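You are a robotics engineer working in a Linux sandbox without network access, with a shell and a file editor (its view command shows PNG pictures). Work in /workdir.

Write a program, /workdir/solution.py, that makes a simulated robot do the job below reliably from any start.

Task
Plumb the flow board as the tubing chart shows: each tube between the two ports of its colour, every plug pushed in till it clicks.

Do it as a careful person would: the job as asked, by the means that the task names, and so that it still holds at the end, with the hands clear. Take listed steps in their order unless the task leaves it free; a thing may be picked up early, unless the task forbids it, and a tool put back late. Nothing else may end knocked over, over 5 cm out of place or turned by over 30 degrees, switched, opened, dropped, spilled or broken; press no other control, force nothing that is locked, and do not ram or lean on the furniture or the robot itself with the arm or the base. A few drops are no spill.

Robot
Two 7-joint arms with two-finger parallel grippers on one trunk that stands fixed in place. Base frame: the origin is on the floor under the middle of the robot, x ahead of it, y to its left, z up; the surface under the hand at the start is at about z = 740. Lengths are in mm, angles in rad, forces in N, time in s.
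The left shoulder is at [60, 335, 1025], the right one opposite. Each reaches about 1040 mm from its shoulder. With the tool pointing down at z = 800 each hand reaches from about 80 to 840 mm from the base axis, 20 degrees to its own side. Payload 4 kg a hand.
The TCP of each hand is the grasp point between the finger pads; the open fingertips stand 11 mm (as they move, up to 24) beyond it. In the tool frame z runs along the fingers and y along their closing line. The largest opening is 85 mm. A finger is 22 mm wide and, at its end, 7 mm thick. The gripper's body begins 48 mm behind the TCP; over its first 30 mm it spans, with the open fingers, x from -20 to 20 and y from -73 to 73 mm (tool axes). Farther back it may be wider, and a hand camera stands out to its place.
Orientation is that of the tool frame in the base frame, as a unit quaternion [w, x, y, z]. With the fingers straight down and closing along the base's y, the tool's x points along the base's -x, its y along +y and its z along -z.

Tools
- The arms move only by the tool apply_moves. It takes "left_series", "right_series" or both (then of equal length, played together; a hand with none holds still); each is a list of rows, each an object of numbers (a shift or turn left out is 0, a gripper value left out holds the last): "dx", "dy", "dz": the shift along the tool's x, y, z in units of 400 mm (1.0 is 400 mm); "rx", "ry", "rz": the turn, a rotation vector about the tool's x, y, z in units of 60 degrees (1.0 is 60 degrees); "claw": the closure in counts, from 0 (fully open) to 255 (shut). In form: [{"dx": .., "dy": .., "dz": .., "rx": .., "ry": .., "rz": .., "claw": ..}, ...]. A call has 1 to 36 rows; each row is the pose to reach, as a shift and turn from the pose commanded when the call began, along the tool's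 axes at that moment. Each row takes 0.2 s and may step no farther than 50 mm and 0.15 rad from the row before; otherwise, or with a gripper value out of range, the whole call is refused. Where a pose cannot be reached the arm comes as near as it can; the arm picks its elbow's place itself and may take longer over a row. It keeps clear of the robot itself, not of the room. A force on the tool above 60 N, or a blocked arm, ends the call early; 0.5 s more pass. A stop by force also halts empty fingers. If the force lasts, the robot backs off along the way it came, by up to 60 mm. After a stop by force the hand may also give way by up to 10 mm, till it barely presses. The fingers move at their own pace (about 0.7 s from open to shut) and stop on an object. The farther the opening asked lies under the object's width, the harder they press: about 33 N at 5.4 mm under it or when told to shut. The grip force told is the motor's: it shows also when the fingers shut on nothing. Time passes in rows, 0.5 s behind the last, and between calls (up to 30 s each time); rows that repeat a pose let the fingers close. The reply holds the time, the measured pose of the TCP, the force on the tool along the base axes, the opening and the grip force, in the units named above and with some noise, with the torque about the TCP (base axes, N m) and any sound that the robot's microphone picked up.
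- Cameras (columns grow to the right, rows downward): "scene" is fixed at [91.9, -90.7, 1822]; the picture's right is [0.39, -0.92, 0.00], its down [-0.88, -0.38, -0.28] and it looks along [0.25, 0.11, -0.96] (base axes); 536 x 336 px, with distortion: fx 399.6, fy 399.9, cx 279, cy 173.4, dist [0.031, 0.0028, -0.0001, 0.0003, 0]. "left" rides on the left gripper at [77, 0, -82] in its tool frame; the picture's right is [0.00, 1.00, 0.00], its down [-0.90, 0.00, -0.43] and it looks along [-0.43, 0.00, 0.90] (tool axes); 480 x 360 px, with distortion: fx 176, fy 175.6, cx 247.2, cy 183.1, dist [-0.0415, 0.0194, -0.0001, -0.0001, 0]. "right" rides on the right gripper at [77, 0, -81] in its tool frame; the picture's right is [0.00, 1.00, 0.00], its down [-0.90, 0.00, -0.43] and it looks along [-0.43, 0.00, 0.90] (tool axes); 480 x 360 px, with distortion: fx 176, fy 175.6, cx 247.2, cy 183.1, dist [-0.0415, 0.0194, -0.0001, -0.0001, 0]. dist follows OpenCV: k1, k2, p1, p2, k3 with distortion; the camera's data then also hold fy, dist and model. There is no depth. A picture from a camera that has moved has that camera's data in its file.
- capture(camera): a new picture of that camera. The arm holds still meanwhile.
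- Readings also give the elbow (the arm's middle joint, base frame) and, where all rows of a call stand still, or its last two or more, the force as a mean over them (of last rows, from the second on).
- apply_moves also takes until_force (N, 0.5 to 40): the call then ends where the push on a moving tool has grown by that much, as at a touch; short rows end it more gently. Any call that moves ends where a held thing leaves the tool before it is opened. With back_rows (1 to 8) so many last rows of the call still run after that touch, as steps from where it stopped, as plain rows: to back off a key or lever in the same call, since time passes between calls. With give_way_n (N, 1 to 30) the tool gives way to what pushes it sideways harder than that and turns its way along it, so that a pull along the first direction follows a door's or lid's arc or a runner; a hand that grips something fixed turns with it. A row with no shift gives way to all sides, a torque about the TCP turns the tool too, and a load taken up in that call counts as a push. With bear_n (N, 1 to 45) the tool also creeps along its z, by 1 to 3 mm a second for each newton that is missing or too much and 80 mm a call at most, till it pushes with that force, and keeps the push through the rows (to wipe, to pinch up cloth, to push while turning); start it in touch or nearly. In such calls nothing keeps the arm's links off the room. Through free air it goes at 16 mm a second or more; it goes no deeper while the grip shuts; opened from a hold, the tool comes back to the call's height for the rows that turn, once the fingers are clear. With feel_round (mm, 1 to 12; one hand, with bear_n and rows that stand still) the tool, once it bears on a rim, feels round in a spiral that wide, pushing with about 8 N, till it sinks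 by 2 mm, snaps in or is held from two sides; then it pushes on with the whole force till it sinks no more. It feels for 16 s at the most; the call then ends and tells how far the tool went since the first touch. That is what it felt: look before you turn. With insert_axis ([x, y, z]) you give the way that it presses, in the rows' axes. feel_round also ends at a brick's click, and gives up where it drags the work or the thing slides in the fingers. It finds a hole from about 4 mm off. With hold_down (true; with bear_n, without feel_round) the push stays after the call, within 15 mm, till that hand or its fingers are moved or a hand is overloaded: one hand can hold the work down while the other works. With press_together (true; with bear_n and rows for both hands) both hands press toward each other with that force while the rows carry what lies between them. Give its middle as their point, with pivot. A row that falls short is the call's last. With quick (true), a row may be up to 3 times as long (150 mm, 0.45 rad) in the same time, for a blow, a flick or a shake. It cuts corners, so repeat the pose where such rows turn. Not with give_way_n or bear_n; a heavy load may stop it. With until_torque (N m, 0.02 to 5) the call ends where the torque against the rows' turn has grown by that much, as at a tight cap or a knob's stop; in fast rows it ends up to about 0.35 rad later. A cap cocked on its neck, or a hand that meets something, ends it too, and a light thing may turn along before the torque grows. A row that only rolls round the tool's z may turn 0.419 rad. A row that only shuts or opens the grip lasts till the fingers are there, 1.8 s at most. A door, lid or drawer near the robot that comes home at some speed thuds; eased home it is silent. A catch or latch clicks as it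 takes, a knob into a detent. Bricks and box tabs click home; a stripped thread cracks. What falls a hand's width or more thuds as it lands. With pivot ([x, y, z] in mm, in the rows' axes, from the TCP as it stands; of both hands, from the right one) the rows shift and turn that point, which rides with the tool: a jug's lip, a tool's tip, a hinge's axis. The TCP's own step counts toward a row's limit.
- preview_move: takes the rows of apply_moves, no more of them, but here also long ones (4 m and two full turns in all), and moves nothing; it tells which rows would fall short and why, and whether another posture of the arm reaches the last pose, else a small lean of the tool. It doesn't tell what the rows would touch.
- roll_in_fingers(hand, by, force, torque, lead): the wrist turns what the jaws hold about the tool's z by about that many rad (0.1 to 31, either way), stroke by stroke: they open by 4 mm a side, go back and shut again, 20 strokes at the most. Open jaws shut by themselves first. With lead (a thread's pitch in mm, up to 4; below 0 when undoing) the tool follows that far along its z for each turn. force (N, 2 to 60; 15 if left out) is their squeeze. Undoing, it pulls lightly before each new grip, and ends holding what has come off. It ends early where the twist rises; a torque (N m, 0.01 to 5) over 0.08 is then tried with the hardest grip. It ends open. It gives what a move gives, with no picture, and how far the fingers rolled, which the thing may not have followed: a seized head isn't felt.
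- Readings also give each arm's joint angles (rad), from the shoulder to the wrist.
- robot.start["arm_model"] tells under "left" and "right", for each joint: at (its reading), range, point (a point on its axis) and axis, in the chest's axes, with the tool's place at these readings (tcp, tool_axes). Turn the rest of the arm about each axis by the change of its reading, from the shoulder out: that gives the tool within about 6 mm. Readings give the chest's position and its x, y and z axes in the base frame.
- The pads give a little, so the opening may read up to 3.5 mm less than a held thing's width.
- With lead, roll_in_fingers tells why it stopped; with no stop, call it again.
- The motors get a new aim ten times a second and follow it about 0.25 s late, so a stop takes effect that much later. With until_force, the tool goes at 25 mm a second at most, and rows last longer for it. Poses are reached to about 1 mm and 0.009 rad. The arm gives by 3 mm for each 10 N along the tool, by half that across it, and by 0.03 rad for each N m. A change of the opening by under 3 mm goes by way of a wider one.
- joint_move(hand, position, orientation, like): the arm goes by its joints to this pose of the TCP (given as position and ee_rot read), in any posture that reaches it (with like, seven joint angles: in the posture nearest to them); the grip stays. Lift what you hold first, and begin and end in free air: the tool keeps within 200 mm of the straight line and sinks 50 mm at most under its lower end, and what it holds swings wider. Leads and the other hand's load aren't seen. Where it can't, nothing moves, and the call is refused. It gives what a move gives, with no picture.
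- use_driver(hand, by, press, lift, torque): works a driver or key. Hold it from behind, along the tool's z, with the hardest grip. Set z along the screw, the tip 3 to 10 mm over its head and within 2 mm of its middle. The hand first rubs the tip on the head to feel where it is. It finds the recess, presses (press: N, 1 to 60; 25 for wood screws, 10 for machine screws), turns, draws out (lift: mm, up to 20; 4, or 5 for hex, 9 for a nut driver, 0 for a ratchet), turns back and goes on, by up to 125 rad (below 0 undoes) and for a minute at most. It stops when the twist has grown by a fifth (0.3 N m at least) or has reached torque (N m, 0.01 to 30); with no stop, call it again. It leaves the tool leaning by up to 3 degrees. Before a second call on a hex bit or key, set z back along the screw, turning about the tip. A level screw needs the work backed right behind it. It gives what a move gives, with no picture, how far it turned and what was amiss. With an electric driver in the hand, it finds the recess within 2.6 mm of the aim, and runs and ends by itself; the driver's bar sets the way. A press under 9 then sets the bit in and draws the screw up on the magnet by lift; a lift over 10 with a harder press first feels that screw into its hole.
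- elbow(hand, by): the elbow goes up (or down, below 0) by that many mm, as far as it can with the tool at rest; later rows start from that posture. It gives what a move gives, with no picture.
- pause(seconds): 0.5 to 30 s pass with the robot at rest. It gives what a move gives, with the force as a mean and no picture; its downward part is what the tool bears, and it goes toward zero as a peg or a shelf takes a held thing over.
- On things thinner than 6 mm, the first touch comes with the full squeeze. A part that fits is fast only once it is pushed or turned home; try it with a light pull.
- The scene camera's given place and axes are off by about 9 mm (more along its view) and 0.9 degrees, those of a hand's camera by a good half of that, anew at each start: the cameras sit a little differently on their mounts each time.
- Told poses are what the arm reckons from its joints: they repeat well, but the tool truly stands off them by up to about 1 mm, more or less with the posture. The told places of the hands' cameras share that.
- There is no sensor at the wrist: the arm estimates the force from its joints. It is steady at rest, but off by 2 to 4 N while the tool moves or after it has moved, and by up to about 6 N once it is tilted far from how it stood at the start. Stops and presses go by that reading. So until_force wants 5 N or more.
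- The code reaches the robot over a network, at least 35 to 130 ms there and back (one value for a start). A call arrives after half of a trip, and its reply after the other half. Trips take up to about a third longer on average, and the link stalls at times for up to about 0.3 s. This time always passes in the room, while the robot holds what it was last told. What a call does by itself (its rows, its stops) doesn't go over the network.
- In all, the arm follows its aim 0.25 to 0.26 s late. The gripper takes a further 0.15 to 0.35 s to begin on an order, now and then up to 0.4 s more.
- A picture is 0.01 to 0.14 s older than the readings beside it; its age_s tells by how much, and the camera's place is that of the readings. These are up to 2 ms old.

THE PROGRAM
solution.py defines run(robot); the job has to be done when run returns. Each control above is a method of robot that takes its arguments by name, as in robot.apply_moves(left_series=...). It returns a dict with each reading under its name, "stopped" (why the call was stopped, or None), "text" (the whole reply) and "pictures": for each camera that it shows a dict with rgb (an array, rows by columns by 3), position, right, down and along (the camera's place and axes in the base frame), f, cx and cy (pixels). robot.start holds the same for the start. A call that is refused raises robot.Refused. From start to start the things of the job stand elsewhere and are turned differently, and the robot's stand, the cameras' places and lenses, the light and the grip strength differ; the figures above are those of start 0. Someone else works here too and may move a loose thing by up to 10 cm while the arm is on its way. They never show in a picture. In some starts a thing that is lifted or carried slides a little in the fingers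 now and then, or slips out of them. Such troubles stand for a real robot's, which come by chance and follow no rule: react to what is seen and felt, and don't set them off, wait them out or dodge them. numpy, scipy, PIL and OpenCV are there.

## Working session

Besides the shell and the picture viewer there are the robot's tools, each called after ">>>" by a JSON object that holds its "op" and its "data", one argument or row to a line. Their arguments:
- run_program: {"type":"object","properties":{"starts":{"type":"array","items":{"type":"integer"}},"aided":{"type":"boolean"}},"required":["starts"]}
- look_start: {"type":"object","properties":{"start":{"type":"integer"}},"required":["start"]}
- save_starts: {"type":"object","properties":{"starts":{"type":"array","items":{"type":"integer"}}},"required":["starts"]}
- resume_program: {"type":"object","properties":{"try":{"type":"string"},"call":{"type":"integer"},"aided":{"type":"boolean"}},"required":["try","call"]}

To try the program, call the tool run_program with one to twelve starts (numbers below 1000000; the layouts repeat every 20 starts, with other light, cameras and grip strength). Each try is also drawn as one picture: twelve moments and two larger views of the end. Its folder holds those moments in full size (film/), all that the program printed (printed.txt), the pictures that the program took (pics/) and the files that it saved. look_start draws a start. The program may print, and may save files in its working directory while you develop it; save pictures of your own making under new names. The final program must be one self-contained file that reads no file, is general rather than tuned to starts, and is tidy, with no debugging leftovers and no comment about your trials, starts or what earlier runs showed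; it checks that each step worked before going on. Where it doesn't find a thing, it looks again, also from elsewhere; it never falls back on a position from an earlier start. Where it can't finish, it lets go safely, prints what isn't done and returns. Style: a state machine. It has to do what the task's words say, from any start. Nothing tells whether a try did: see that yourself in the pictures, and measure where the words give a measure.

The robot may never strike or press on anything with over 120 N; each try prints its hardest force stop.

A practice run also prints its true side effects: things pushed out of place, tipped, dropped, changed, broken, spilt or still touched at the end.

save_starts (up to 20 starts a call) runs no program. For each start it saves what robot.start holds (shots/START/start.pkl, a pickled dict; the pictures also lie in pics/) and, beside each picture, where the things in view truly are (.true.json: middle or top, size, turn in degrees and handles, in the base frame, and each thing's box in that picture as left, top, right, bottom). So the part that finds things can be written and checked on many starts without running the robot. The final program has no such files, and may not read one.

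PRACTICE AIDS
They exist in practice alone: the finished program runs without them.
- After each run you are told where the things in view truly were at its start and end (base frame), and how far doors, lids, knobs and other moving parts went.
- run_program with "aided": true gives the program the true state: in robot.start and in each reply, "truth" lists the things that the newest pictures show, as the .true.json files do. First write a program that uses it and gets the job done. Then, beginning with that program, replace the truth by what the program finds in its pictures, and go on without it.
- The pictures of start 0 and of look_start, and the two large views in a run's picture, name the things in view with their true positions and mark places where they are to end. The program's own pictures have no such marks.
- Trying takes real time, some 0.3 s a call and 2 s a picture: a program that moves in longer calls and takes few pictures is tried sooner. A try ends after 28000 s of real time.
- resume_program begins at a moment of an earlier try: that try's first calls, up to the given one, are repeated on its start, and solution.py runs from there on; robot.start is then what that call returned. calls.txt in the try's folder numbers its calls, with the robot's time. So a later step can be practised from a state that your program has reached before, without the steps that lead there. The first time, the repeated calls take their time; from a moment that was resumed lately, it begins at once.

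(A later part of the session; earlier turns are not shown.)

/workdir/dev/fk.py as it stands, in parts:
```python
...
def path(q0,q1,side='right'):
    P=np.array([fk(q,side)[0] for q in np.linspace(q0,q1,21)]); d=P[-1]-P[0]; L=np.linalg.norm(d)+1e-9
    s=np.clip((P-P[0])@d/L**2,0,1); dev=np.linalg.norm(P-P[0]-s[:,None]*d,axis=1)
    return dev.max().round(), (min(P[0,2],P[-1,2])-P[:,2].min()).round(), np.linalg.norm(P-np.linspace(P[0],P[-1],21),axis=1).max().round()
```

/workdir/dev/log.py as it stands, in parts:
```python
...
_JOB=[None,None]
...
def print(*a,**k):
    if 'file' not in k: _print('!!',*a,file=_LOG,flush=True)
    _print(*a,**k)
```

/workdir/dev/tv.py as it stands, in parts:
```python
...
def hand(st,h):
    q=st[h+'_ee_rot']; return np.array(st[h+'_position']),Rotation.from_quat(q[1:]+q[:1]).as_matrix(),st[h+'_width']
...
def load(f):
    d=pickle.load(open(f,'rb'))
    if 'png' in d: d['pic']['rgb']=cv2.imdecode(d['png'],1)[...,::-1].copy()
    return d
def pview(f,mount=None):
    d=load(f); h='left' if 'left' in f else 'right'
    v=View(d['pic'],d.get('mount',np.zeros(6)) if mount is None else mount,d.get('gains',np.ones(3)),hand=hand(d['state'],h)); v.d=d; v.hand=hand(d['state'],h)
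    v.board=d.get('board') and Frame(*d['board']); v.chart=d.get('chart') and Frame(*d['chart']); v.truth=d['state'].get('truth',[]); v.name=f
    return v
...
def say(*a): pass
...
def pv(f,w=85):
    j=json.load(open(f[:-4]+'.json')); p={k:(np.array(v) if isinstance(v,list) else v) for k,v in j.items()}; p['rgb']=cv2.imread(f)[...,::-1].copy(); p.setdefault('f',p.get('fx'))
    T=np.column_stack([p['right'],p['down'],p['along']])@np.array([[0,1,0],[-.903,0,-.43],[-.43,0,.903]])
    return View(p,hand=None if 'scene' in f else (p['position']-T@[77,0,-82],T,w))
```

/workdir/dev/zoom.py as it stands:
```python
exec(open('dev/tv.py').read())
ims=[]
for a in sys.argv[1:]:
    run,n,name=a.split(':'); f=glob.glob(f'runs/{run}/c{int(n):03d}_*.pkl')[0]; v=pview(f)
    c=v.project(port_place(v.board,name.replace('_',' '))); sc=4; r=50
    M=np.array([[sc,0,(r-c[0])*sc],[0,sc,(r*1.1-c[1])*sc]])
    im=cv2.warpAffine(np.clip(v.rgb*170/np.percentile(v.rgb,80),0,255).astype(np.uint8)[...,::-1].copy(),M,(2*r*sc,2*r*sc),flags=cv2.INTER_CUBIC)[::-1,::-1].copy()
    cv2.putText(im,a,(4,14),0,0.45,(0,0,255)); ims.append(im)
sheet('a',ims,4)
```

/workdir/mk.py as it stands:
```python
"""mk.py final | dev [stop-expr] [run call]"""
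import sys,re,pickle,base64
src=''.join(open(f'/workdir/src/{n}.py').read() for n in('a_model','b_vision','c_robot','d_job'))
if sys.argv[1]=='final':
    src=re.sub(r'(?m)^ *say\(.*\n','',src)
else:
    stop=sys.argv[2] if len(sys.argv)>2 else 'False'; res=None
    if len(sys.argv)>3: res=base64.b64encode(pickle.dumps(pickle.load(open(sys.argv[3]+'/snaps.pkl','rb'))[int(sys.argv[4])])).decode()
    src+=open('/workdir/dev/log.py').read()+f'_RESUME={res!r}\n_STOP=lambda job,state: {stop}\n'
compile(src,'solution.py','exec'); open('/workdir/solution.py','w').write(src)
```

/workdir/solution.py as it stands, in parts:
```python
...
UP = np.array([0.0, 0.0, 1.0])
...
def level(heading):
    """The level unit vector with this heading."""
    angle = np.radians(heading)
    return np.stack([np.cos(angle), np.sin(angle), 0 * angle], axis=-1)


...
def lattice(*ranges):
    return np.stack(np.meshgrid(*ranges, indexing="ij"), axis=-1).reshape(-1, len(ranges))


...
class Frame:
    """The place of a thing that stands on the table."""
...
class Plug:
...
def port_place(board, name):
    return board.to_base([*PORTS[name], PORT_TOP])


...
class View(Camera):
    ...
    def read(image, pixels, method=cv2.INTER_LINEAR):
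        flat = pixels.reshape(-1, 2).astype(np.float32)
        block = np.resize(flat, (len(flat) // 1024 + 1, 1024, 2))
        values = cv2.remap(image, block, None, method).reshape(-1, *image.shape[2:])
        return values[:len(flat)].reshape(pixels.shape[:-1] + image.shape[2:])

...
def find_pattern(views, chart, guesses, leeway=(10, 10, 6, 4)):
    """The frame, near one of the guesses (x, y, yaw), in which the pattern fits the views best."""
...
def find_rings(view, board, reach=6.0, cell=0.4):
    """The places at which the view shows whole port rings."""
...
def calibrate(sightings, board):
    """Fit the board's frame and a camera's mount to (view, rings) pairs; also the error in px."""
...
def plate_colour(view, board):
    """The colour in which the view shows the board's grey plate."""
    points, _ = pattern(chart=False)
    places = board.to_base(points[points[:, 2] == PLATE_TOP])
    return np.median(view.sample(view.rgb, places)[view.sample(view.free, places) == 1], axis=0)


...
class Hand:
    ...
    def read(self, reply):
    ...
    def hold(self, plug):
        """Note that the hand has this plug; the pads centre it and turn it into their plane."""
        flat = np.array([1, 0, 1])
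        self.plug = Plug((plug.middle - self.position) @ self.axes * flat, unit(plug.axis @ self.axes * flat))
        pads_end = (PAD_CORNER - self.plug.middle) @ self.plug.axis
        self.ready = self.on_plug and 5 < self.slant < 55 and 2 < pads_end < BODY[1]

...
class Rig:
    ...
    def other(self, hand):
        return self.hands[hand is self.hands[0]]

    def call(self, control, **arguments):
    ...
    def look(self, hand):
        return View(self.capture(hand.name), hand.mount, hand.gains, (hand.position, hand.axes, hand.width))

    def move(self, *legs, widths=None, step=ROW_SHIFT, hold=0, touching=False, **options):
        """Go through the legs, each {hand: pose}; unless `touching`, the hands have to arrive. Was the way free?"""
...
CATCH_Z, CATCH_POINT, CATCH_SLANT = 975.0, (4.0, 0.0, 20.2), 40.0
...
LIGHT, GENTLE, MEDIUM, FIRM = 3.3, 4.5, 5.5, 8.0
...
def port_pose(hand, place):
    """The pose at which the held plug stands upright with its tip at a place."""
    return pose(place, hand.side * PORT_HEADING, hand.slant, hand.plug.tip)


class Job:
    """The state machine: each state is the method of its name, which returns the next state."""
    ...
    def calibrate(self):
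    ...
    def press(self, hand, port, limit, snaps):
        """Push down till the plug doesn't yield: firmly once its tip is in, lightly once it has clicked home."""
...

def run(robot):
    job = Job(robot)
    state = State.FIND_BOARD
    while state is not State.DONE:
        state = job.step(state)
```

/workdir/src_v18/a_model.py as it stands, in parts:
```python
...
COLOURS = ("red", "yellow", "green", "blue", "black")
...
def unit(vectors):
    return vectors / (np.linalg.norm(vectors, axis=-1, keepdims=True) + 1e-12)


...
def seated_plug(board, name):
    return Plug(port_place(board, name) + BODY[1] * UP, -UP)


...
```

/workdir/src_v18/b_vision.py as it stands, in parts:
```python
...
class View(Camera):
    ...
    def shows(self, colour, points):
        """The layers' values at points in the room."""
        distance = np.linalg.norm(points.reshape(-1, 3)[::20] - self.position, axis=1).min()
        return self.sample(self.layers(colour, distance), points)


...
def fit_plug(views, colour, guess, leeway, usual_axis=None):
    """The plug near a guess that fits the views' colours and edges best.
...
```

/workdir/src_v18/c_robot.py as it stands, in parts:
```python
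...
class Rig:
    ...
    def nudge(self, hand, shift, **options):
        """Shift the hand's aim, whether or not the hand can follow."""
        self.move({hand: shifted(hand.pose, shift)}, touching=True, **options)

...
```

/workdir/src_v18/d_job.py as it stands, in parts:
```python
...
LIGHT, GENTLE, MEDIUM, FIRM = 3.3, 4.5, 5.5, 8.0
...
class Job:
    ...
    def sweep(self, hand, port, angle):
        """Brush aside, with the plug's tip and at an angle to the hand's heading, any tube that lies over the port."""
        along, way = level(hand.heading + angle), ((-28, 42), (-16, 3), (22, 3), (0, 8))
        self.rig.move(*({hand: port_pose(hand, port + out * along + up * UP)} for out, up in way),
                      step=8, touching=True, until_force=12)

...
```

```bash
cd /workdir && cat > dev/x_from.py <<'E'
"""x_from.py RUN PIC HAND PORT COLOUR BODYFILE : rebuild the state of a tidy run at a look over a port"""
import sys,subprocess,pickle,os,json,glob
subprocess.run(['python','mk.py','dev','False'])
run,pic,hn,port,colour,body=sys.argv[1:]
exec(open('dev/tv.py').read())
cache=f'dev/cal_{run}.pkl'
if not os.path.exists(cache):
    out={}
    for h in('left','right'):
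        fs=sorted(glob.glob(f'runs/{run}/pics/*_{h}.png'))[2:8]
        b,q=find_pattern([pv(fs[0])],False,lattice(np.arange(280,541,20),np.arange(-160,121,20),np.arange(-105,-74,10)))
        S=[];C=[]
        for f in fs:
            v=pv(f); seen,_=find_pattern([v],False,[(*b.origin[:2],b.yaw)]); r=find_rings(v,seen)
            if len(r)>=3: S.append((v,r)); C.append(plate_colour(v,seen))
        b,m,e=calibrate(S,b); g=np.median(C,axis=0); print(h,b.origin,b.yaw,e,len(S))
        out[h]=([*map(float,b.origin),float(b.yaw)],m.tolist(),(g.mean()/g).tolist())
    pickle.dump(out,open(cache,'wb'))
cal=pickle.load(open(cache,'rb'))
open('solution.py','a').write(f'''
def run(robot):
    job=Job(robot); rig=job.rig; _JOB[:]=job,'X'
    rig.call("pause",seconds=0.5)
    cal={cal!r}
    for h in job.hands:
        b,m,g=cal[h.name]; job.board=h.board=Frame(*b); h.mount=np.array(m); h.gains=np.array(g)
    job.chart=Frame(job.board.origin[0]+250,job.board.origin[1],740,-90)
    job.routes=dict(black=['waste','cell out'],green=['cell in','column out'],blue=['injector 4','column in'],yellow=['injector 2','injector 3'],red=['pump','injector 1'])
    order=['cell out','waste','column out','cell in','column in','injector 4','injector 3','injector 2','injector 1','pump']
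    name={port!r}; job.colour={colour!r}; job.seated=set(order[:order.index(name)]); rig.heard['snap']=len(job.seated)
    L,R=job.hands; hand={hn}; port=port_place(hand.board,name)
    hand.hold(Plug(port+45*UP,-UP)); say(hand.plug,hand.ready,hand.slant)
    o=rig.other(hand)
    if o.on_plug: o.plug=Plug(np.array(CATCH_POINT),np.array([.643,0,.766])); o.ready=True
    def go(*pts,step=8,**k):
        ok=rig.move(*({{hand:port_pose(hand,port+p)}} for p in pts),step=step,touching=True,until_force=12,**k); say(ok,hand.tip-port); rig.look(hand)
    def push():
        job.press(hand,port,GENTLE,rig.heard['snap']); rig.look(hand)
'''+''.join('    '+l for l in open(body)))
E
cat > /tmp/b1.txt <<'E'
rig.look(hand)
for h in (0,-45,-90,45,135,180):
    d=level(h)
    go(42*UP,42*UP-28*d,1.5*UP-18*d,1.5*UP+30*d)
    go(1.5*UP,hold=1)
E
python dev/x_from.py 087_start908 321 L "injector 2" yellow /tmp/b1.txt
```

```text
left [332.56   6.3  740.87] -90.82006853641914 0.027385781060985437 6
right [332.2    8.26 740.  ] -90.6710257519062 0.02603426872600778 6
```

>>> {"op": "resume_program", "data": {
  "try": "087_start908",
  "call": 280
}}

```text
start 908: the program ran to its end; ended at 562 s after 27 calls; force stops 0; side effects: flow yellow tube a is still touched; picture: runs/088_start908/film.png
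truly, at the start (base frame, mm): red tube middle [422.0, -266.0, 743.0]; red tube plug middle [336.0, -219.0, 747.0], turned 79.0 degrees; red tube plug middle [327.0, -284.0, 747.0], turned 78.0 degrees; yellow tube middle [490.0, -226.0, 744.0]; yellow tube plug middle [459.0, -71.0, 747.0], turned 9.0 degrees; yellow tube plug middle [522.0, -381.0, 747.0], turned -86.0 degrees; blue tube middle [502.0, -326.0, 743.0]; blue tube plug middle [413.0, -340.0, 747.0], turned 119.0 degrees; blue tube plug middle [423.0, -388.0, 747.0], turned 109.0 degrees; green tube middle [384.0, 368.0, 743.0]; green tube plug middle [314.0, 437.0, 747.0], turned 63.0 degrees; green tube plug middle [287.0, 377.0, 747.0], turned 63.0 degrees; black tube middle [343.0, 268.0, 743.0]; black tube plug middle [248.0, 291.0, 747.0], turned 94.0 degrees; black tube plug middle [255.0, 226.0, 747.0], turned 94.0 degrees; tubing chart middle [651.0, -28.0, 873.0], turned -80.0 degrees
truly, at the end (base frame, mm): red tube middle [422.0, -266.0, 743.0]; red tube plug middle [336.0, -219.0, 747.0], turned 79.0 degrees; red tube plug middle [327.0, -284.0, 747.0], turned 78.0 degrees; yellow tube middle [330.0, 20.0, 862.0]; yellow tube plug middle [348.0, 83.0, 807.0], turned 56.0 degrees; yellow tube plug middle [346.0, 37.0, 795.0], turned -60.0 degrees; blue tube middle [362.0, 48.0, 806.0]; blue tube plug middle [300.0, 38.0, 795.0], turned 83.0 degrees; blue tube plug middle [392.0, -14.0, 795.0], turned -16.0 degrees; green tube middle [340.0, -144.0, 869.0]; green tube plug middle [316.0, -78.0, 795.0], turned 71.0 degrees; green tube plug middle [390.0, -139.0, 795.0], turned -139.0 degrees; black tube middle [286.0, -98.0, 878.0]; black tube plug middle [263.0, -32.0, 795.0],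 turned 70.0 degrees; black tube plug middle [315.0, -123.0, 795.0], turned -87.0 degrees; flow board middle [332.0, 7.0, 762.0], turned -91.0 degrees
```

```bash
cd /workdir && cat > dev/za.sh <<'E'
#!/bin/bash
# za.sh RUN port
a=""; for f in runs/$1/c*.pkl; do n=$(basename $f | cut -c2-4); a="$a $1:$((10#$n)):$2"; done; python dev/zoom.py $a
E
chmod +x dev/za.sh; sed -i 's/sc=4; r=50/sc=3; r=50/; s/sheet(.a.,ims,4)/sheet("a",ims,5)/' dev/zoom.py; dev/za.sh 088_start908 injector_2; grep '#' runs/088_start908/log.txt
```

```text
   # Plug(middle=array([ 4.11,  0.  , 20.83]), axis=array([0.62, 0.  , 0.78]), score=0.0) True 38.66958652968019
   # True [30.01  0.19  0.91]
   # True [-0.76  0.63  1.11]
   # True [ 20.77 -22.03   1.49]
   # True [0.6  0.49 1.59]
   # True [ -0.1  -30.61   1.49]
   # True [-0.1   0.29  1.69]
   # True [21.24 21.63  1.41]
   # True [-0.22 -0.76  1.68]
   # True [-20.83  21.33   1.78]
   # True [-0.63  0.13  0.98]
   # True [-30.14  -0.18   0.98]
   # True [ 0.36 -0.28  0.98]
```

View /workdir/v/a.png

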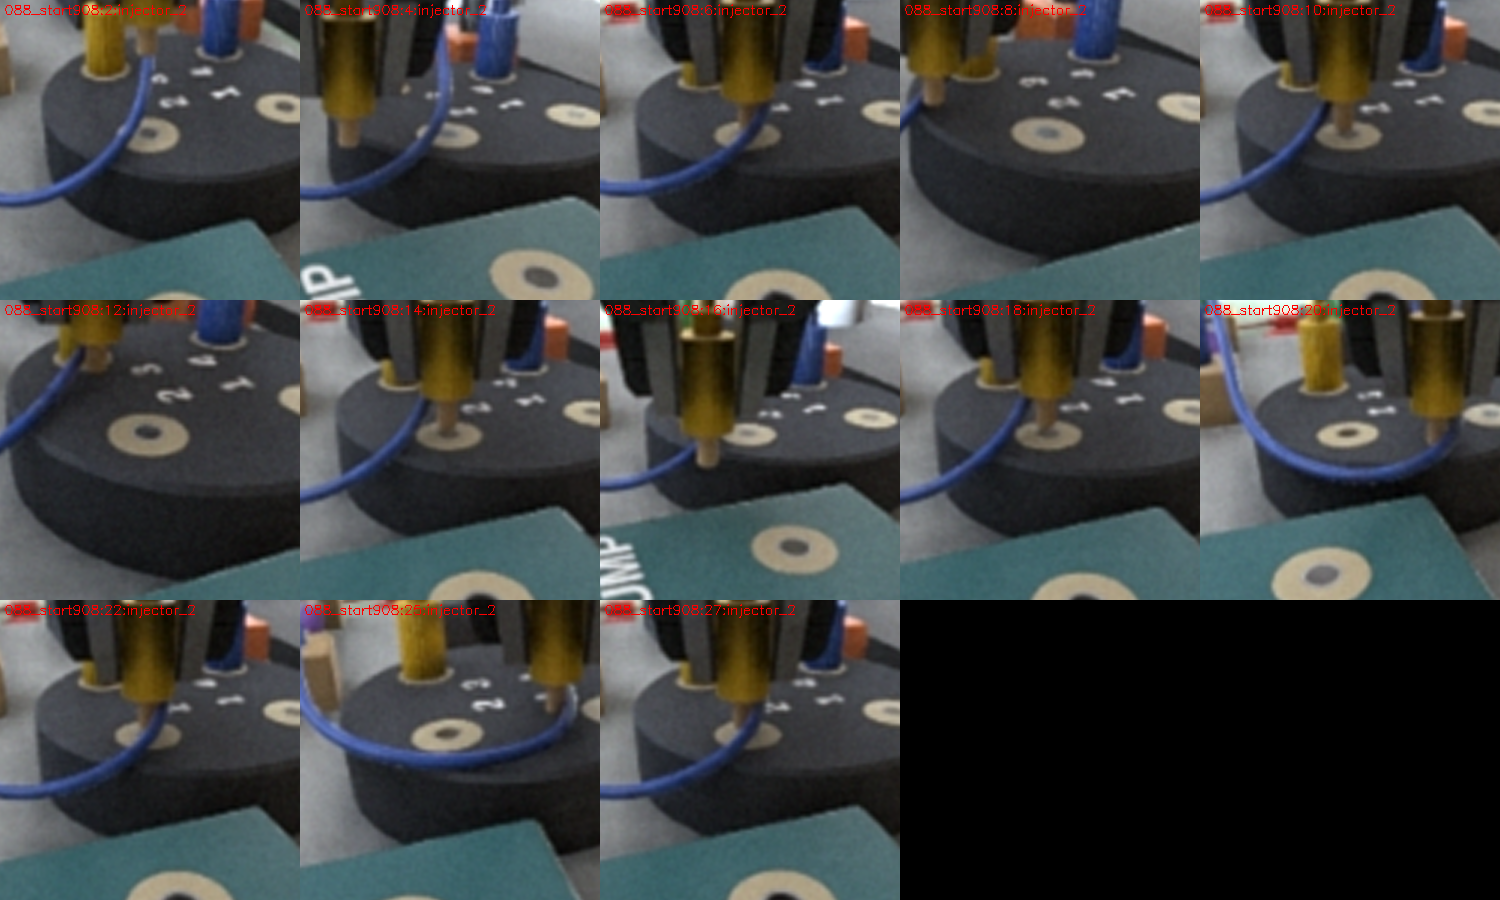

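```bash
cd /workdir && cat > /tmp/b1.txt <<'E'
job.sweep(hand,port,180); go(3*UP,hold=1)
go(25*UP,hold=2)
d=level(-70)
go(42*UP,42*UP-30*d,1.5*UP-22*d)
go(1.5*UP+30*d)
go(3*UP,hold=1)
go(25*UP,hold=2)
go(42*UP,42*UP-30*d,1.5*UP-22*d,1.5*UP+30*d,hold=15)
go(3*UP,hold=1)
rig.call("pause",seconds=10); rig.look(hand)
push()
rig.nudge(hand, 25 * UP, step=4); rig.look(hand)
go(3*UP,hold=1)
push()
E
python dev/x_from.py 087_start908 321 L "injector 2" yellow /tmp/b1.txt
```

```text
(no output)
```

>>> {"op": "resume_program", "data": {
  "try": "087_start908",
  "call": 280
}}

```text
start 908: the program ran to its end; ended at 563 s after 37 calls; force stops 0; side effects: flow yellow tube a is still touched; picture: runs/089_start908/film.png
truly, at the start (base frame, mm): red tube middle [422.0, -266.0, 743.0]; red tube plug middle [336.0, -219.0, 747.0], turned 79.0 degrees; red tube plug middle [327.0, -284.0, 747.0], turned 78.0 degrees; yellow tube middle [490.0, -226.0, 744.0]; yellow tube plug middle [459.0, -71.0, 747.0], turned 9.0 degrees; yellow tube plug middle [522.0, -381.0, 747.0], turned -86.0 degrees; blue tube middle [502.0, -326.0, 743.0]; blue tube plug middle [413.0, -340.0, 747.0], turned 119.0 degrees; blue tube plug middle [423.0, -388.0, 747.0], turned 109.0 degrees; green tube middle [384.0, 368.0, 743.0]; green tube plug middle [314.0, 437.0, 747.0], turned 63.0 degrees; green tube plug middle [287.0, 377.0, 747.0], turned 63.0 degrees; black tube middle [343.0, 268.0, 743.0]; black tube plug middle [248.0, 291.0, 747.0], turned 94.0 degrees; black tube plug middle [255.0, 226.0, 747.0], turned 94.0 degrees; tubing chart middle [651.0, -28.0, 873.0], turned -80.0 degrees
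truly, at the end (base frame, mm): red tube middle [422.0, -266.0, 743.0]; red tube plug middle [336.0, -219.0, 747.0], turned 79.0 degrees; red tube plug middle [327.0, -284.0, 747.0], turned 78.0 degrees; yellow tube middle [330.0, 22.0, 862.0]; yellow tube plug middle [348.0, 84.0, 805.0], turned 55.0 degrees; yellow tube plug middle [346.0, 37.0, 795.0], turned -60.0 degrees; blue tube middle [366.0, 45.0, 806.0]; blue tube plug middle [300.0, 38.0, 795.0], turned 83.0 degrees; blue tube plug middle [392.0, -14.0, 795.0], turned -17.0 degrees; green tube middle [340.0, -144.0, 869.0]; green tube plug middle [316.0, -78.0, 795.0], turned 71.0 degrees; green tube plug middle [390.0, -139.0, 795.0], turned -139.0 degrees; black tube middle [286.0, -98.0, 878.0]; black tube plug middle [263.0, -32.0, 795.0], turned 70.0 degrees; black tube plug middle [315.0, -123.0, 795.0], turned -87.0 degrees; flow board middle [332.0, 7.0, 762.0], turned -91.0 degrees
```

```bash
cd /workdir && dev/za.sh 089_start908 injector_2; grep -v capture runs/089_start908/log.txt | cut -c1-170 | tail -42
```

```text
2 t513.0 r11 moves | L [350.1, 92.3, 832.2] h70 r-0 l39 F[0, 0, -2] w14.0 g31 q[0.3, 0.6, 0.2, 2.1, -1.1, 0.9, -0.4] {'until_force': 12} 
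3 t514.0 r13 moves | L [349.5, 92.7, 827.3] h70 r0 l39 F[1, 0, -2] w14.0 g30 q[0.3, 0.6, 0.2, 2.2, -1.1, 0.9, -0.4] {'until_force': 12} 
   # True [-0.53  0.32  2.7 ]
5 t515.9 r16 moves | L [350.2, 92.6, 849.6] h70 r-0 l39 F[1, 1, -2] w14.0 g31 q[0.3, 0.6, 0.2, 2.1, -1.0, 0.9, -0.5] {'until_force': 12} 
   # True [ 0.18  0.22 25.  ]
7 t520.1 r23 moves | L [342.3, 113.0, 826.2] h70 r0 l39 F[1, 2, -2] w14.0 g30 q[0.2, 0.6, 0.2, 2.2, -1.1, 0.9, -0.4] {'until_force': 12} 
   # True [-7.73 20.62  1.6 ]
9 t522.9 r28 moves | L [360.1, 64.1, 825.8] h70 r0 l39 F[-1, 1, -2] w14.0 g31 q[0.4, 0.7, 0.2, 2.1, -1.1, 0.9, -0.5] {'until_force': 12} 
   # True [ 10.04 -28.22   1.19]
11 t525.0 r32 moves | L [349.4, 92.0, 827.9] h70 r0 l39 F[1, 0, -2] w14.0 g30 q[0.3, 0.6, 0.2, 2.2, -1.1, 0.9, -0.4] {'until_force': 12} 
   # True [-0.63 -0.38  3.3 ]
13 t527.0 r35 moves | L [351.0, 92.8, 849.6] h70 r-0 l39 F[0, 2, -3] w14.0 g31 q[0.3, 0.6, 0.2, 2.1, -1.0, 1.0, -0.5] {'until_force': 12} 
   # True [ 0.96  0.49 24.98]
15 t533.7 r46 moves | L [360.2, 64.3, 825.9] h70 r-0 l39 F[-1, 2, -2] w14.0 g31 q[0.3, 0.7, 0.2, 2.1, -1.1, 0.9, -0.5] {'until_force': 12} 
16 t536.9 r49 moves | L [360.3, 64.3, 826.1] h70 r0 l39 F[0, 2, -2] w14.0 g31 q[0.3, 0.7, 0.2, 2.1, -1.1, 0.9, -0.5] {'until_force': 12} 
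   # True [ 10.25 -28.01   1.49]
18 t539.0 r53 moves | L [350.2, 91.7, 827.6] h70 r0 l39 F[1, 0, -2] w14.0 g31 q[0.3, 0.6, 0.2, 2.1, -1.1, 0.9, -0.4] {'until_force': 12} 
   # True [ 0.15 -0.61  2.99]
20 t549.7 r63 pause {'seconds': 10} 
22 t550.8 r64 moves | L [350.1, 91.7, 823.5] h70 r-0 l39 F[1, 0, -2] w14.0 g31 q[0.3, 0.6, 0.2, 2.2, -1.1, 0.9, -0.4]  
   # press [ 0.12 -0.73 -1.09] -0.5
23 t551.7 r66 moves | L [349.0, 91.8, 821.6] h70 r0 l39 F[0, 0, 1] w14.0 g31 q[0.3, 0.7, 0.2, 2.2, -1.1, 0.9, -0.4]  
   # press [-1.11 -0.72 -2.96] 1.1000000000000227
24 t552.7 r68 moves | L [349.0, 91.8, 819.3] h70 r-0 l39 F[-1, -1, 4] w14.0 g31 q[0.3, 0.7, 0.2, 2.2, -1.1, 0.9, -0.4]  
   # press [-1.06 -0.8  -5.24] 2.2999999999999545
25 t553.7 r69 moves | L [349.0, 91.6, 817.7] h70 r-0 l39 F[-1, 0, 9] w14.0 g30 q[0.3, 0.7, 0.2, 2.2, -1.1, 0.9, -0.4]  
   # press [-1.12 -1.06 -6.82] 4.2000000000000455
26 t554.7 r71 moves | L [348.9, 91.9, 814.1] h70 r-0 l39 F[-2, 1, 9] w14.0 g31 q[0.3, 0.7, 0.2, 2.2, -1.1, 0.9, -0.4]  ['heard: snap']
   # press [ -1.11  -0.78 -10.43] 4.100000000000023
   # pushed [ -1.11  -0.78 -10.43] 1
27 t555.5 r72 moves | L [349.2, 91.9, 814.1] h70 r0 l39 F[-2, 0, 2] w14.0 g31 q[0.3, 0.7, 0.2, 2.2, -1.1, 0.9, -0.4]  
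29 t557.7 r76 moves | L [349.5, 91.7, 838.6] h70 r0 l39 F[1, 0, -3] w14.0 g31 q[0.3, 0.6, 0.2, 2.1, -1.0, 0.9, -0.5]  ['heard: pop']
31 t559.0 r79 moves | L [350.5, 92.8, 827.7] h70 r-0 l39 F[0, 1, -2] w14.0 g31 q[0.3, 0.6, 0.2, 2.2, -1.1, 0.9, -0.4] {'until_force': 12} 
   # True [0.7  0.38 3.09]
33 t560.1 r81 moves | L [350.8, 92.5, 823.7] h70 r-0 l39 F[0, 1, -1] w14.0 g31 q[0.3, 0.6, 0.2, 2.2, -1.1, 0.9, -0.4]  
   # press [ 1.    0.08 -0.91] -0.5
34 t561.1 r82 moves | L [351.0, 92.5, 823.5] h70 r-0 l39 F[-1, 2, 6] w14.0 g31 q[0.3, 0.6, 0.2, 2.2, -1.1, 0.9, -0.4]  
   # press [ 1.19 -0.04 -1.08] 2.7999999999999545
35 t562.0 r83 moves | L [351.0, 92.6, 823.4] h70 r-1 l39 F[1, 1, 13] w14.0 g31 q[0.3, 0.7, 0.2, 2.2, -1.1, 0.9, -0.4]  
   # press [ 1.27 -0.18 -1.13] 6.199999999999932
   # pushed [ 1.27 -0.18 -1.13] 0
36 t562.8 r84 moves | L [351.0, 92.3, 823.6] h70 r-0 l39 F[1, 1, 1] w14.0 g31 q[0.3, 0.6, 0.2, 2.2, -1.1, 0.9, -0.4]  
```

View /workdir/v/a.png

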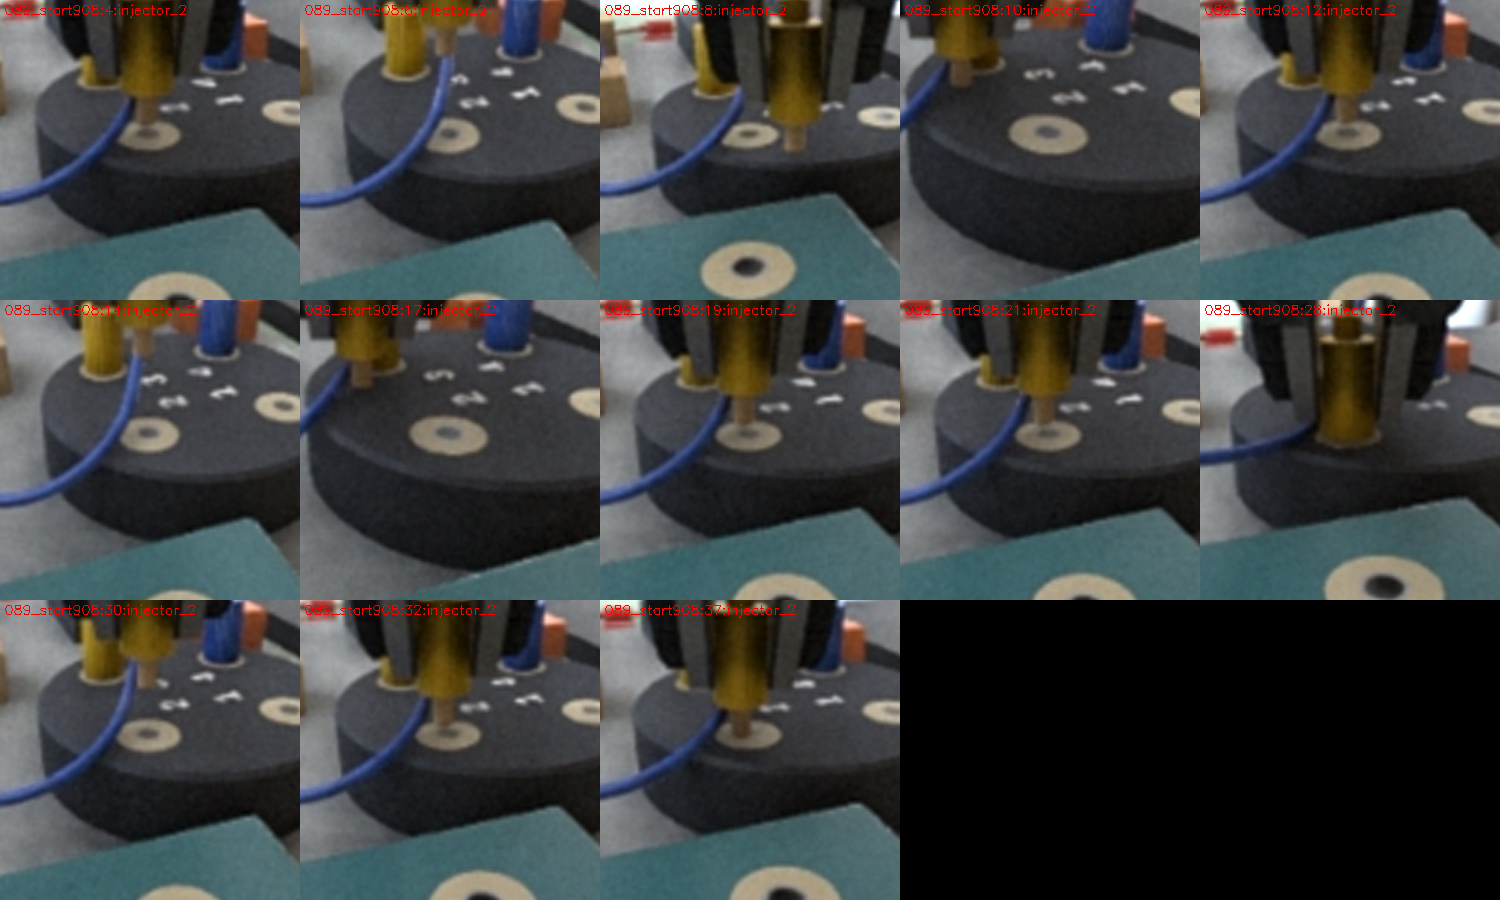

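```bash
cd /workdir && cat > dev/evzone.py <<'E'
exec(open('dev/tv.py').read())
import re
R=dict(black=['waste','cell out'],green=['cell in','column out'],blue=['injector 4','column in'],yellow=['injector 2','injector 3'],red=['pump','injector 1'])
rows=[]
for r in sys.argv[1:]:
  for f in sorted(glob.glob(f'runs/{r}_start*/log.txt')):
    done=set()
    for b in re.split(r'(?m)^== ',open(f).read()):
        if not b.startswith('PLUG_IN'): continue
        col=b.split()[1]
        p=re.findall(r'# pushed \[([^\]]*)\] (\d)',b); caps=re.findall(r'capture (c\d+_\w+)\n\s+# rings',b)
        if not p or not caps: continue
        name=R[col]['right' in caps[0]]
        if name in done: continue
        done.add(name)
        v=pview(f[:-7]+caps[0]+'.pkl'); port=port_place(v.board,name)
        side=unit(np.cross(port-v.position,UP))
        z=lattice(np.arange(-5,5.1,1),np.arange(0,10.1,1)); pts=port+z[:,:1]*side+z[:,1:]*UP
        sc={c:float(v.shows(c,pts)[:,0].mean()) for c in COLOURS if c!=col and set(R[c])<=done and c!='black'}
        best=max(sc,key=sc.get) if sc else None
        rows.append((sc.get(best,0),best,name,f.split('/')[1],caps[0],[(round(float(x.split()[2]),1),c) for x,c in p]))
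rows.sort(key=lambda r:-r[0]); print(len(rows))
for r in rows[:50]: print('%.2f'%r[0],*r[1:])
print('stalls')
for r in rows:
    if r[5][0][1]=='0' and r[5][0][0]<-4: print('%.2f'%r[0],*r[1:])
E
python dev/evzone.py 058 059 061 062 070 082 086
```

```text
836
0.93 yellow injector 1 062_start439 c315_right [(0.1, '0'), (-9.5, '1')]
0.83 blue injector 1 059_start421 c310_right [(-9.7, '1')]
0.79 yellow injector 1 070_start639 c345_right [(-10.9, '1')]
0.79 blue injector 1 058_start410 c335_right [(-9.3, '1')]
0.63 blue injector 1 059_start414 c488_right [(-8.9, '1')]
0.61 blue injector 1 058_start401 c321_right [(-9.1, '1')]
0.49 blue injector 1 086_start862 c324_right [(-10.3, '1')]
0.48 blue injector 3 086_start852 c255_right [(-5.7, '0'), (-11.0, '1')]
0.37 blue injector 3 061_start432 c376_right [(-8.4, '1')]
0.36 blue injector 1 058_start405 c328_right [(-9.3, '1')]
0.33 blue injector 1 061_start430 c315_right [(-9.0, '1')]
0.33 blue injector 1 061_start431 c300_right [(-9.1, '1')]
0.33 blue injector 2 058_start400 c263_left [(-8.5, '0'), (-8.7, '1')]
0.28 blue injector 2 086_start854 c266_left [(-1.0, '0'), (-9.8, '1')]
0.27 blue injector 1 082_start839 c340_right [(-9.7, '1')]
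0.26 blue injector 2 059_start419 c273_left [(-8.7, '0'), (-9.1, '1')]
0.25 blue injector 2 061_start442 c245_left [(-8.0, '0'), (-8.2, '1')]
0.25 blue injector 2 059_start420 c269_left [(-0.1, '0'), (-9.6, '1')]
0.24 blue injector 1 061_start442 c296_right [(-10.0, '1')]
0.22 blue injector 2 059_start414 c443_left [(-10.3, '1')]
0.21 blue injector 2 086_start860 c260_left [(-1.2, '0'), (-9.5, '1')]
0.20 blue injector 1 061_start423 c287_right [(-9.9, '1')]
0.20 blue injector 2 086_start858 c252_left [(-10.1, '1')]
0.18 blue injector 2 062_start440 c247_left [(-8.6, '0'), (-9.0, '1')]
0.16 blue injector 2 070_start639 c299_left [(0.2, '0'), (-8.1, '1')]
0.15 blue injector 1 061_start429 c334_right [(-8.8, '1')]
0.12 blue injector 1 082_start843 c295_right [(-9.6, '1')]
0.11 blue injector 3 062_start452 c262_right [(-9.0, '1')]
0.11 blue injector 2 061_start436 c367_left [(-9.2, '1')]
0.10 blue injector 2 062_start426 c261_left [(-0.9, '0'), (-10.5, '1')]
0.10 blue injector 1 061_start436 c425_right [(-9.8, '1')]
0.10 blue injector 2 086_start859 c286_left [(-9.4, '1')]
0.08 blue injector 2 061_start433 c268_left [(2.0, '0'), (-9.3, '1')]
0.08 blue injector 2 059_start418 c255_left [(-9.3, '1')]
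0.08 blue injector 2 062_start439 c271_left [(-8.9, '1')]
0.08 blue injector 2 082_start846 c272_left [(-0.4, '0'), (-10.0, '1')]
0.08 blue injector 3 059_start412 c249_right [(-9.3, '1')]
0.07 blue injector 2 058_start402 c248_left [(-0.2, '0'), (-9.7, '1')]
0.07 blue injector 1 059_start418 c313_right [(-9.8, '1')]
0.05 blue injector 2 059_start413 c253_left [(-9.8, '1')]
0.04 blue injector 2 086_start856 c343_left [(-9.7, '1')]
0.04 blue injector 2 062_start456 c468_left [(0.2, '0'), (-8.4, '1')]
0.04 blue injector 2 058_start406 c253_left [(-9.2, '1')]
0.03 blue injector 2 086_start862 c264_left [(-9.4, '1')]
0.02 blue injector 2 062_start453 c248_left [(-9.8, '1')]
0.02 blue injector 2 059_start416 c334_left [(-1.1, '0'), (-10.3, '1')]
0.02 blue injector 2 058_start409 c265_left [(-9.7, '1')]
0.02 blue injector 2 062_start438 c250_left [(-10.1, '1')]
0.01 blue injector 1 086_start853 c327_right [(-5.3, '0'), (-10.3, '0')]
0.01 yellow pump 070_start629 c351_left [(-10.4, '1')]
stalls
0.48 blue injector 3 086_start852 c255_right [(-5.7, '0'), (-11.0, '1')]
0.33 blue injector 2 058_start400 c263_left [(-8.5, '0'), (-8.7, '1')]
0.26 blue injector 2 059_start419 c273_left [(-8.7, '0'), (-9.1, '1')]
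0.25 blue injector 2 061_start442 c245_left [(-8.0, '0'), (-8.2, '1')]
0.18 blue injector 2 062_start440 c247_left [(-8.6, '0'), (-9.0, '1')]
0.01 blue injector 1 086_start853 c327_right [(-5.3, '0'), (-10.3, '0')]
0.00 yellow injector 1 059_start415 c322_right [(-9.1, '0'), (-11.2, '0')]
0.00 yellow injector 1 082_start845 c333_right [(-8.0, '0'), (-9.6, '0')]
0.00 yellow injector 1 058_start337 c289_right [(-7.4, '0'), (-9.8, '0')]
0.00 yellow injector 1 058_start403 c288_right [(-9.2, '0'), (-11.5, '1')]
0.00 yellow injector 1 058_start404 c339_right [(-8.4, '0'), (-10.6, '1')]
0.00 yellow injector 1 058_start407 c293_right [(-7.4, '0'), (-8.4, '1')]
0.00 yellow injector 1 058_start409 c308_right [(-8.0, '0'), (-9.2, '0')]
0.00 yellow injector 1 059_start413 c295_right [(-8.3, '0'), (-10.9, '0')]
0.00 None waste 059_start416 c079_left [(-5.3, '0'), (-12.3, '0')]
0.00 yellow injector 1 059_start417 c295_right [(-8.0, '0'), (-8.6, '0')]
0.00 yellow injector 1 059_start422 c308_right [(-7.9, '0'), (-7.7, '0')]
0.00 green injector 3 061_start431 c239_right [(-6.6, '0'), (-9.1, '1')]
0.00 None waste 061_start436 c081_left [(-4.6, '0'), (-9.2, '0')]
0.00 green injector 3 061_start436 c329_right [(-7.8, '0'), (-9.8, '0')]
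0.00 yellow injector 1 062_start425 c329_right [(-8.9, '0'), (-10.6, '0')]
0.00 None waste 062_start456 c077_left [(-4.3, '0'), (-6.6, '0')]
0.00 green column in 082_start842 c178_right [(-6.5, '0'), (-10.4, '1')]
0.00 yellow pump 082_start842 c329_left [(-8.1, '0'), (-9.4, '1')]
0.00 None cell in 082_start843 c138_left [(-6.2, '0'), (-9.8, '1')]
0.00 yellow injector 1 082_start844 c305_right [(-8.6, '0'), (-11.6, '1')]
0.00 yellow injector 1 086_start852 c315_right [(-8.6, '0'), (-8.6, '0'), (-12.0, '1')]
0.00 None waste 086_start856 c079_left [(-7.4, '0'), (-7.0, '0'), (-11.4, '0')]
0.00 None waste 086_start861 c094_left [(-5.1, '0'), (-11.6, '0')]
```

```bash
cd /workdir && cat > /tmp/b1.txt <<'E'
def meas():
    v=rig.look(hand); s=seated_plug(hand.board,name)
    p=fit_plug([v],job.colour,Plug(s.middle+1.5*UP,-UP),(0.4,0.4,2.5,0.03,0.03,0.004))
    say('meas',p.middle-s.middle,p.axis,p.score,'told',hand.tip-port); return p
go(3*UP); go(3*UP,hold=1)
job.press(hand,port,GENTLE,rig.heard['snap']); meas()
job.press(hand,port,FIRM,7); p=meas()
hand.hold(Plug(p.middle,-UP)); say(hand.plug,hand.ready)
rig.nudge(hand, 30 * UP, step=4); rig.look(hand)
d=level(-70)
go(42*UP,42*UP-30*d,1.5*UP-22*d,1.5*UP+30*d,hold=15)
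go(3*UP,hold=1); go(3*UP,hold=1)
job.press(hand,port,GENTLE,rig.heard['snap']); meas()
E
python dev/x_from.py 087_start908 321 L "injector 2" yellow /tmp/b1.txt
```

```text
(no output)
```

>>> {"op": "resume_program", "data": {
  "try": "087_start908",
  "call": 280
}}

```text
start 908: the program ran to its end; ended at 539 s after 31 calls; force stops 0; side effects: flow yellow tube a is still touched; picture: runs/090_start908/film.png
truly, at the start (base frame, mm): red tube middle [422.0, -266.0, 743.0]; red tube plug middle [336.0, -219.0, 747.0], turned 79.0 degrees; red tube plug middle [327.0, -284.0, 747.0], turned 78.0 degrees; yellow tube middle [490.0, -226.0, 744.0]; yellow tube plug middle [459.0, -71.0, 747.0], turned 9.0 degrees; yellow tube plug middle [522.0, -381.0, 747.0], turned -86.0 degrees; blue tube middle [502.0, -326.0, 743.0]; blue tube plug middle [413.0, -340.0, 747.0], turned 119.0 degrees; blue tube plug middle [423.0, -388.0, 747.0], turned 109.0 degrees; green tube middle [384.0, 368.0, 743.0]; green tube plug middle [314.0, 437.0, 747.0], turned 63.0 degrees; green tube plug middle [287.0, 377.0, 747.0], turned 63.0 degrees; black tube middle [343.0, 268.0, 743.0]; black tube plug middle [248.0, 291.0, 747.0], turned 94.0 degrees; black tube plug middle [255.0, 226.0, 747.0], turned 94.0 degrees; tubing chart middle [651.0, -28.0, 873.0], turned -80.0 degrees
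truly, at the end (base frame, mm): red tube middle [422.0, -266.0, 743.0]; red tube plug middle [336.0, -219.0, 747.0], turned 79.0 degrees; red tube plug middle [327.0, -284.0, 747.0], turned 78.0 degrees; yellow tube middle [331.0, 22.0, 863.0]; yellow tube plug middle [349.0, 84.0, 805.0], turned 56.0 degrees; yellow tube plug middle [346.0, 37.0, 795.0], turned -60.0 degrees; blue tube middle [366.0, 45.0, 806.0]; blue tube plug middle [300.0, 38.0, 795.0], turned 83.0 degrees; blue tube plug middle [392.0, -14.0, 795.0], turned -16.0 degrees; green tube middle [340.0, -144.0, 869.0]; green tube plug middle [316.0, -78.0, 795.0], turned 71.0 degrees; green tube plug middle [390.0, -139.0, 795.0], turned -139.0 degrees; black tube middle [286.0, -98.0, 878.0]; black tube plug middle [264.0, -32.0, 795.0], turned 70.0 degrees; black tube plug middle [315.0, -123.0, 795.0], turned -87.0 degrees; flow board middle [332.0, 7.0, 762.0], turned -91.0 degrees
```

```bash
cd /workdir && dev/za.sh 090_start908 injector_2; grep -E '#|heard' runs/090_start908/log.txt | cut -c1-170 | tail -42
```

```text
   # Plug(middle=array([ 4.  ,  0.  , 20.79]), axis=array([0.62, 0.  , 0.78]), score=0.0) True 38.66958652968019
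   # True [-1.    0.15  2.4 ]
   # True [0.42 0.1  3.21]
   # press [ 0.82 -0.   -0.49] -0.1999999999999318
   # press [ 0.76  0.1  -1.17] 2.6000000000000227
   # press [ 0.85 -0.1  -1.35] 5.900000000000091
   # pushed [ 0.85 -0.1  -1.35] 0
   # meas [ 1.75 -0.8   7.47] [ 0.11  0.29 -0.95] 0.1437093551681477 told [ 0.67  0.02 -1.18]
   # press [ 0.74 -0.02 -1.24] 3.3999999999999773
   # press [ 0.83 -0.3  -1.32] 6.800000000000068
   # press [ 0.96 -0.62 -1.47] 10.100000000000023
   # pushed [ 0.96 -0.62 -1.47] 0
   # meas [ 1.75 -1.13  5.19] [-0.03 -0.11 -0.99] 0.09980210766597006 told [ 0.66 -0.72 -1.25]
   # Plug(middle=array([ 6.15,  0.  , 23.63]), axis=array([ 0.63, -0.  ,  0.78]), score=0.0) True
   # True [ 10.29 -27.4    1.61]
   # True [-0.92 -0.8   2.36]
   # True [0.89 0.2  3.51]
   # press [ 0.89  0.1  -0.49] -0.5
   # press [ 1.14  0.05 -3.78] -0.3000000000000682
   # press [ 1.14  0.23 -4.78] 2.199999999999932
   # press [ 1.14 -0.05 -4.81] 5.600000000000023
   # press [ 1.31 -0.4  -4.87] 9.0
   # pushed [ 1.31 -0.4  -4.87] 0
   # meas [ 1.67 -1.47  4.78] [-0.06 -0.18 -0.98] 0.13282037729227725 told [ 1.29 -0.04 -4.67]
```

View /workdir/v/a.png

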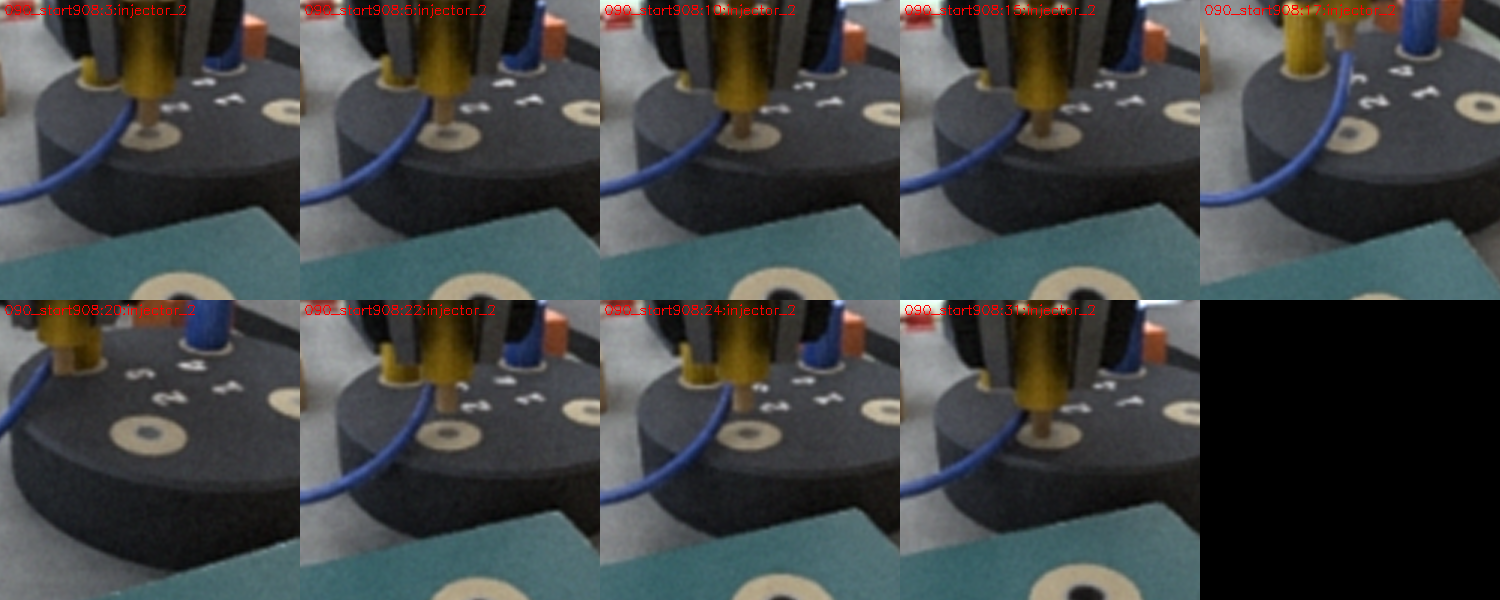

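```bash
cd /workdir && cat > dev/stalls.py <<'E'
import glob,re,sys,subprocess
R=dict(black=['waste','cell out'],green=['cell in','column out'],blue=['injector 4','column in'],yellow=['injector 2','injector 3'],red=['pump','injector 1'])
out=[]
for r in sys.argv[1:]:
  for f in sorted(glob.glob(f'runs/{r}_start*/log.txt')):
    for b in re.split(r'(?m)^== ',open(f).read()):
        if not b.startswith('PLUG_IN'): continue
        col=b.split()[1]
        for d,c,n,h in re.findall(r'# pushed \[([^\]]*)\] (\d)\n[^\n]*\n[^\n]*capture c(\d+)_(\w+)',b)[:1]:
            if float(d.split()[2])<-4: out.append(f"{f.split('/')[1]}:{n}:{R[col][h=='right'].replace(' ','_')}")
print(' '.join(out)); subprocess.run(['python','dev/zoom.py']+out[:25])
E
python dev/stalls.py 086 082 062 061 059 058
```

```text
086_start852:264:injector_3 086_start852:325:injector_1 086_start853:336:injector_1 086_start853:357:injector_1 086_start856:089:waste 086_start856:125:waste 086_start861:103:waste 086_start861:128:waste 082_start842:187:column_in 082_start842:339:pump 082_start843:147:cell_in 082_start844:315:injector_1 082_start845:343:injector_1 062_start425:339:injector_1 062_start428:275:injector_3 062_start440:257:injector_2 062_start456:086:waste 062_start456:110:waste 061_start431:248:injector_3 061_start436:090:waste 061_start436:113:waste 061_start436:339:injector_3 061_start442:255:injector_2 059_start412:333:injector_1 059_start412:370:injector_1 059_start413:305:injector_1 059_start413:326:injector_1 059_start415:332:injector_1 059_start415:353:injector_1 059_start416:088:waste 059_start416:115:waste 059_start417:305:injector_1 059_start417:325:injector_1 059_start419:283:injector_2 059_start422:318:injector_1 058_start337:299:injector_1 058_start400:273:injector_2 058_start403:298:injector_1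 058_start404:349:injector_1 058_start407:303:injector_1 058_start409:318:injector_1
```

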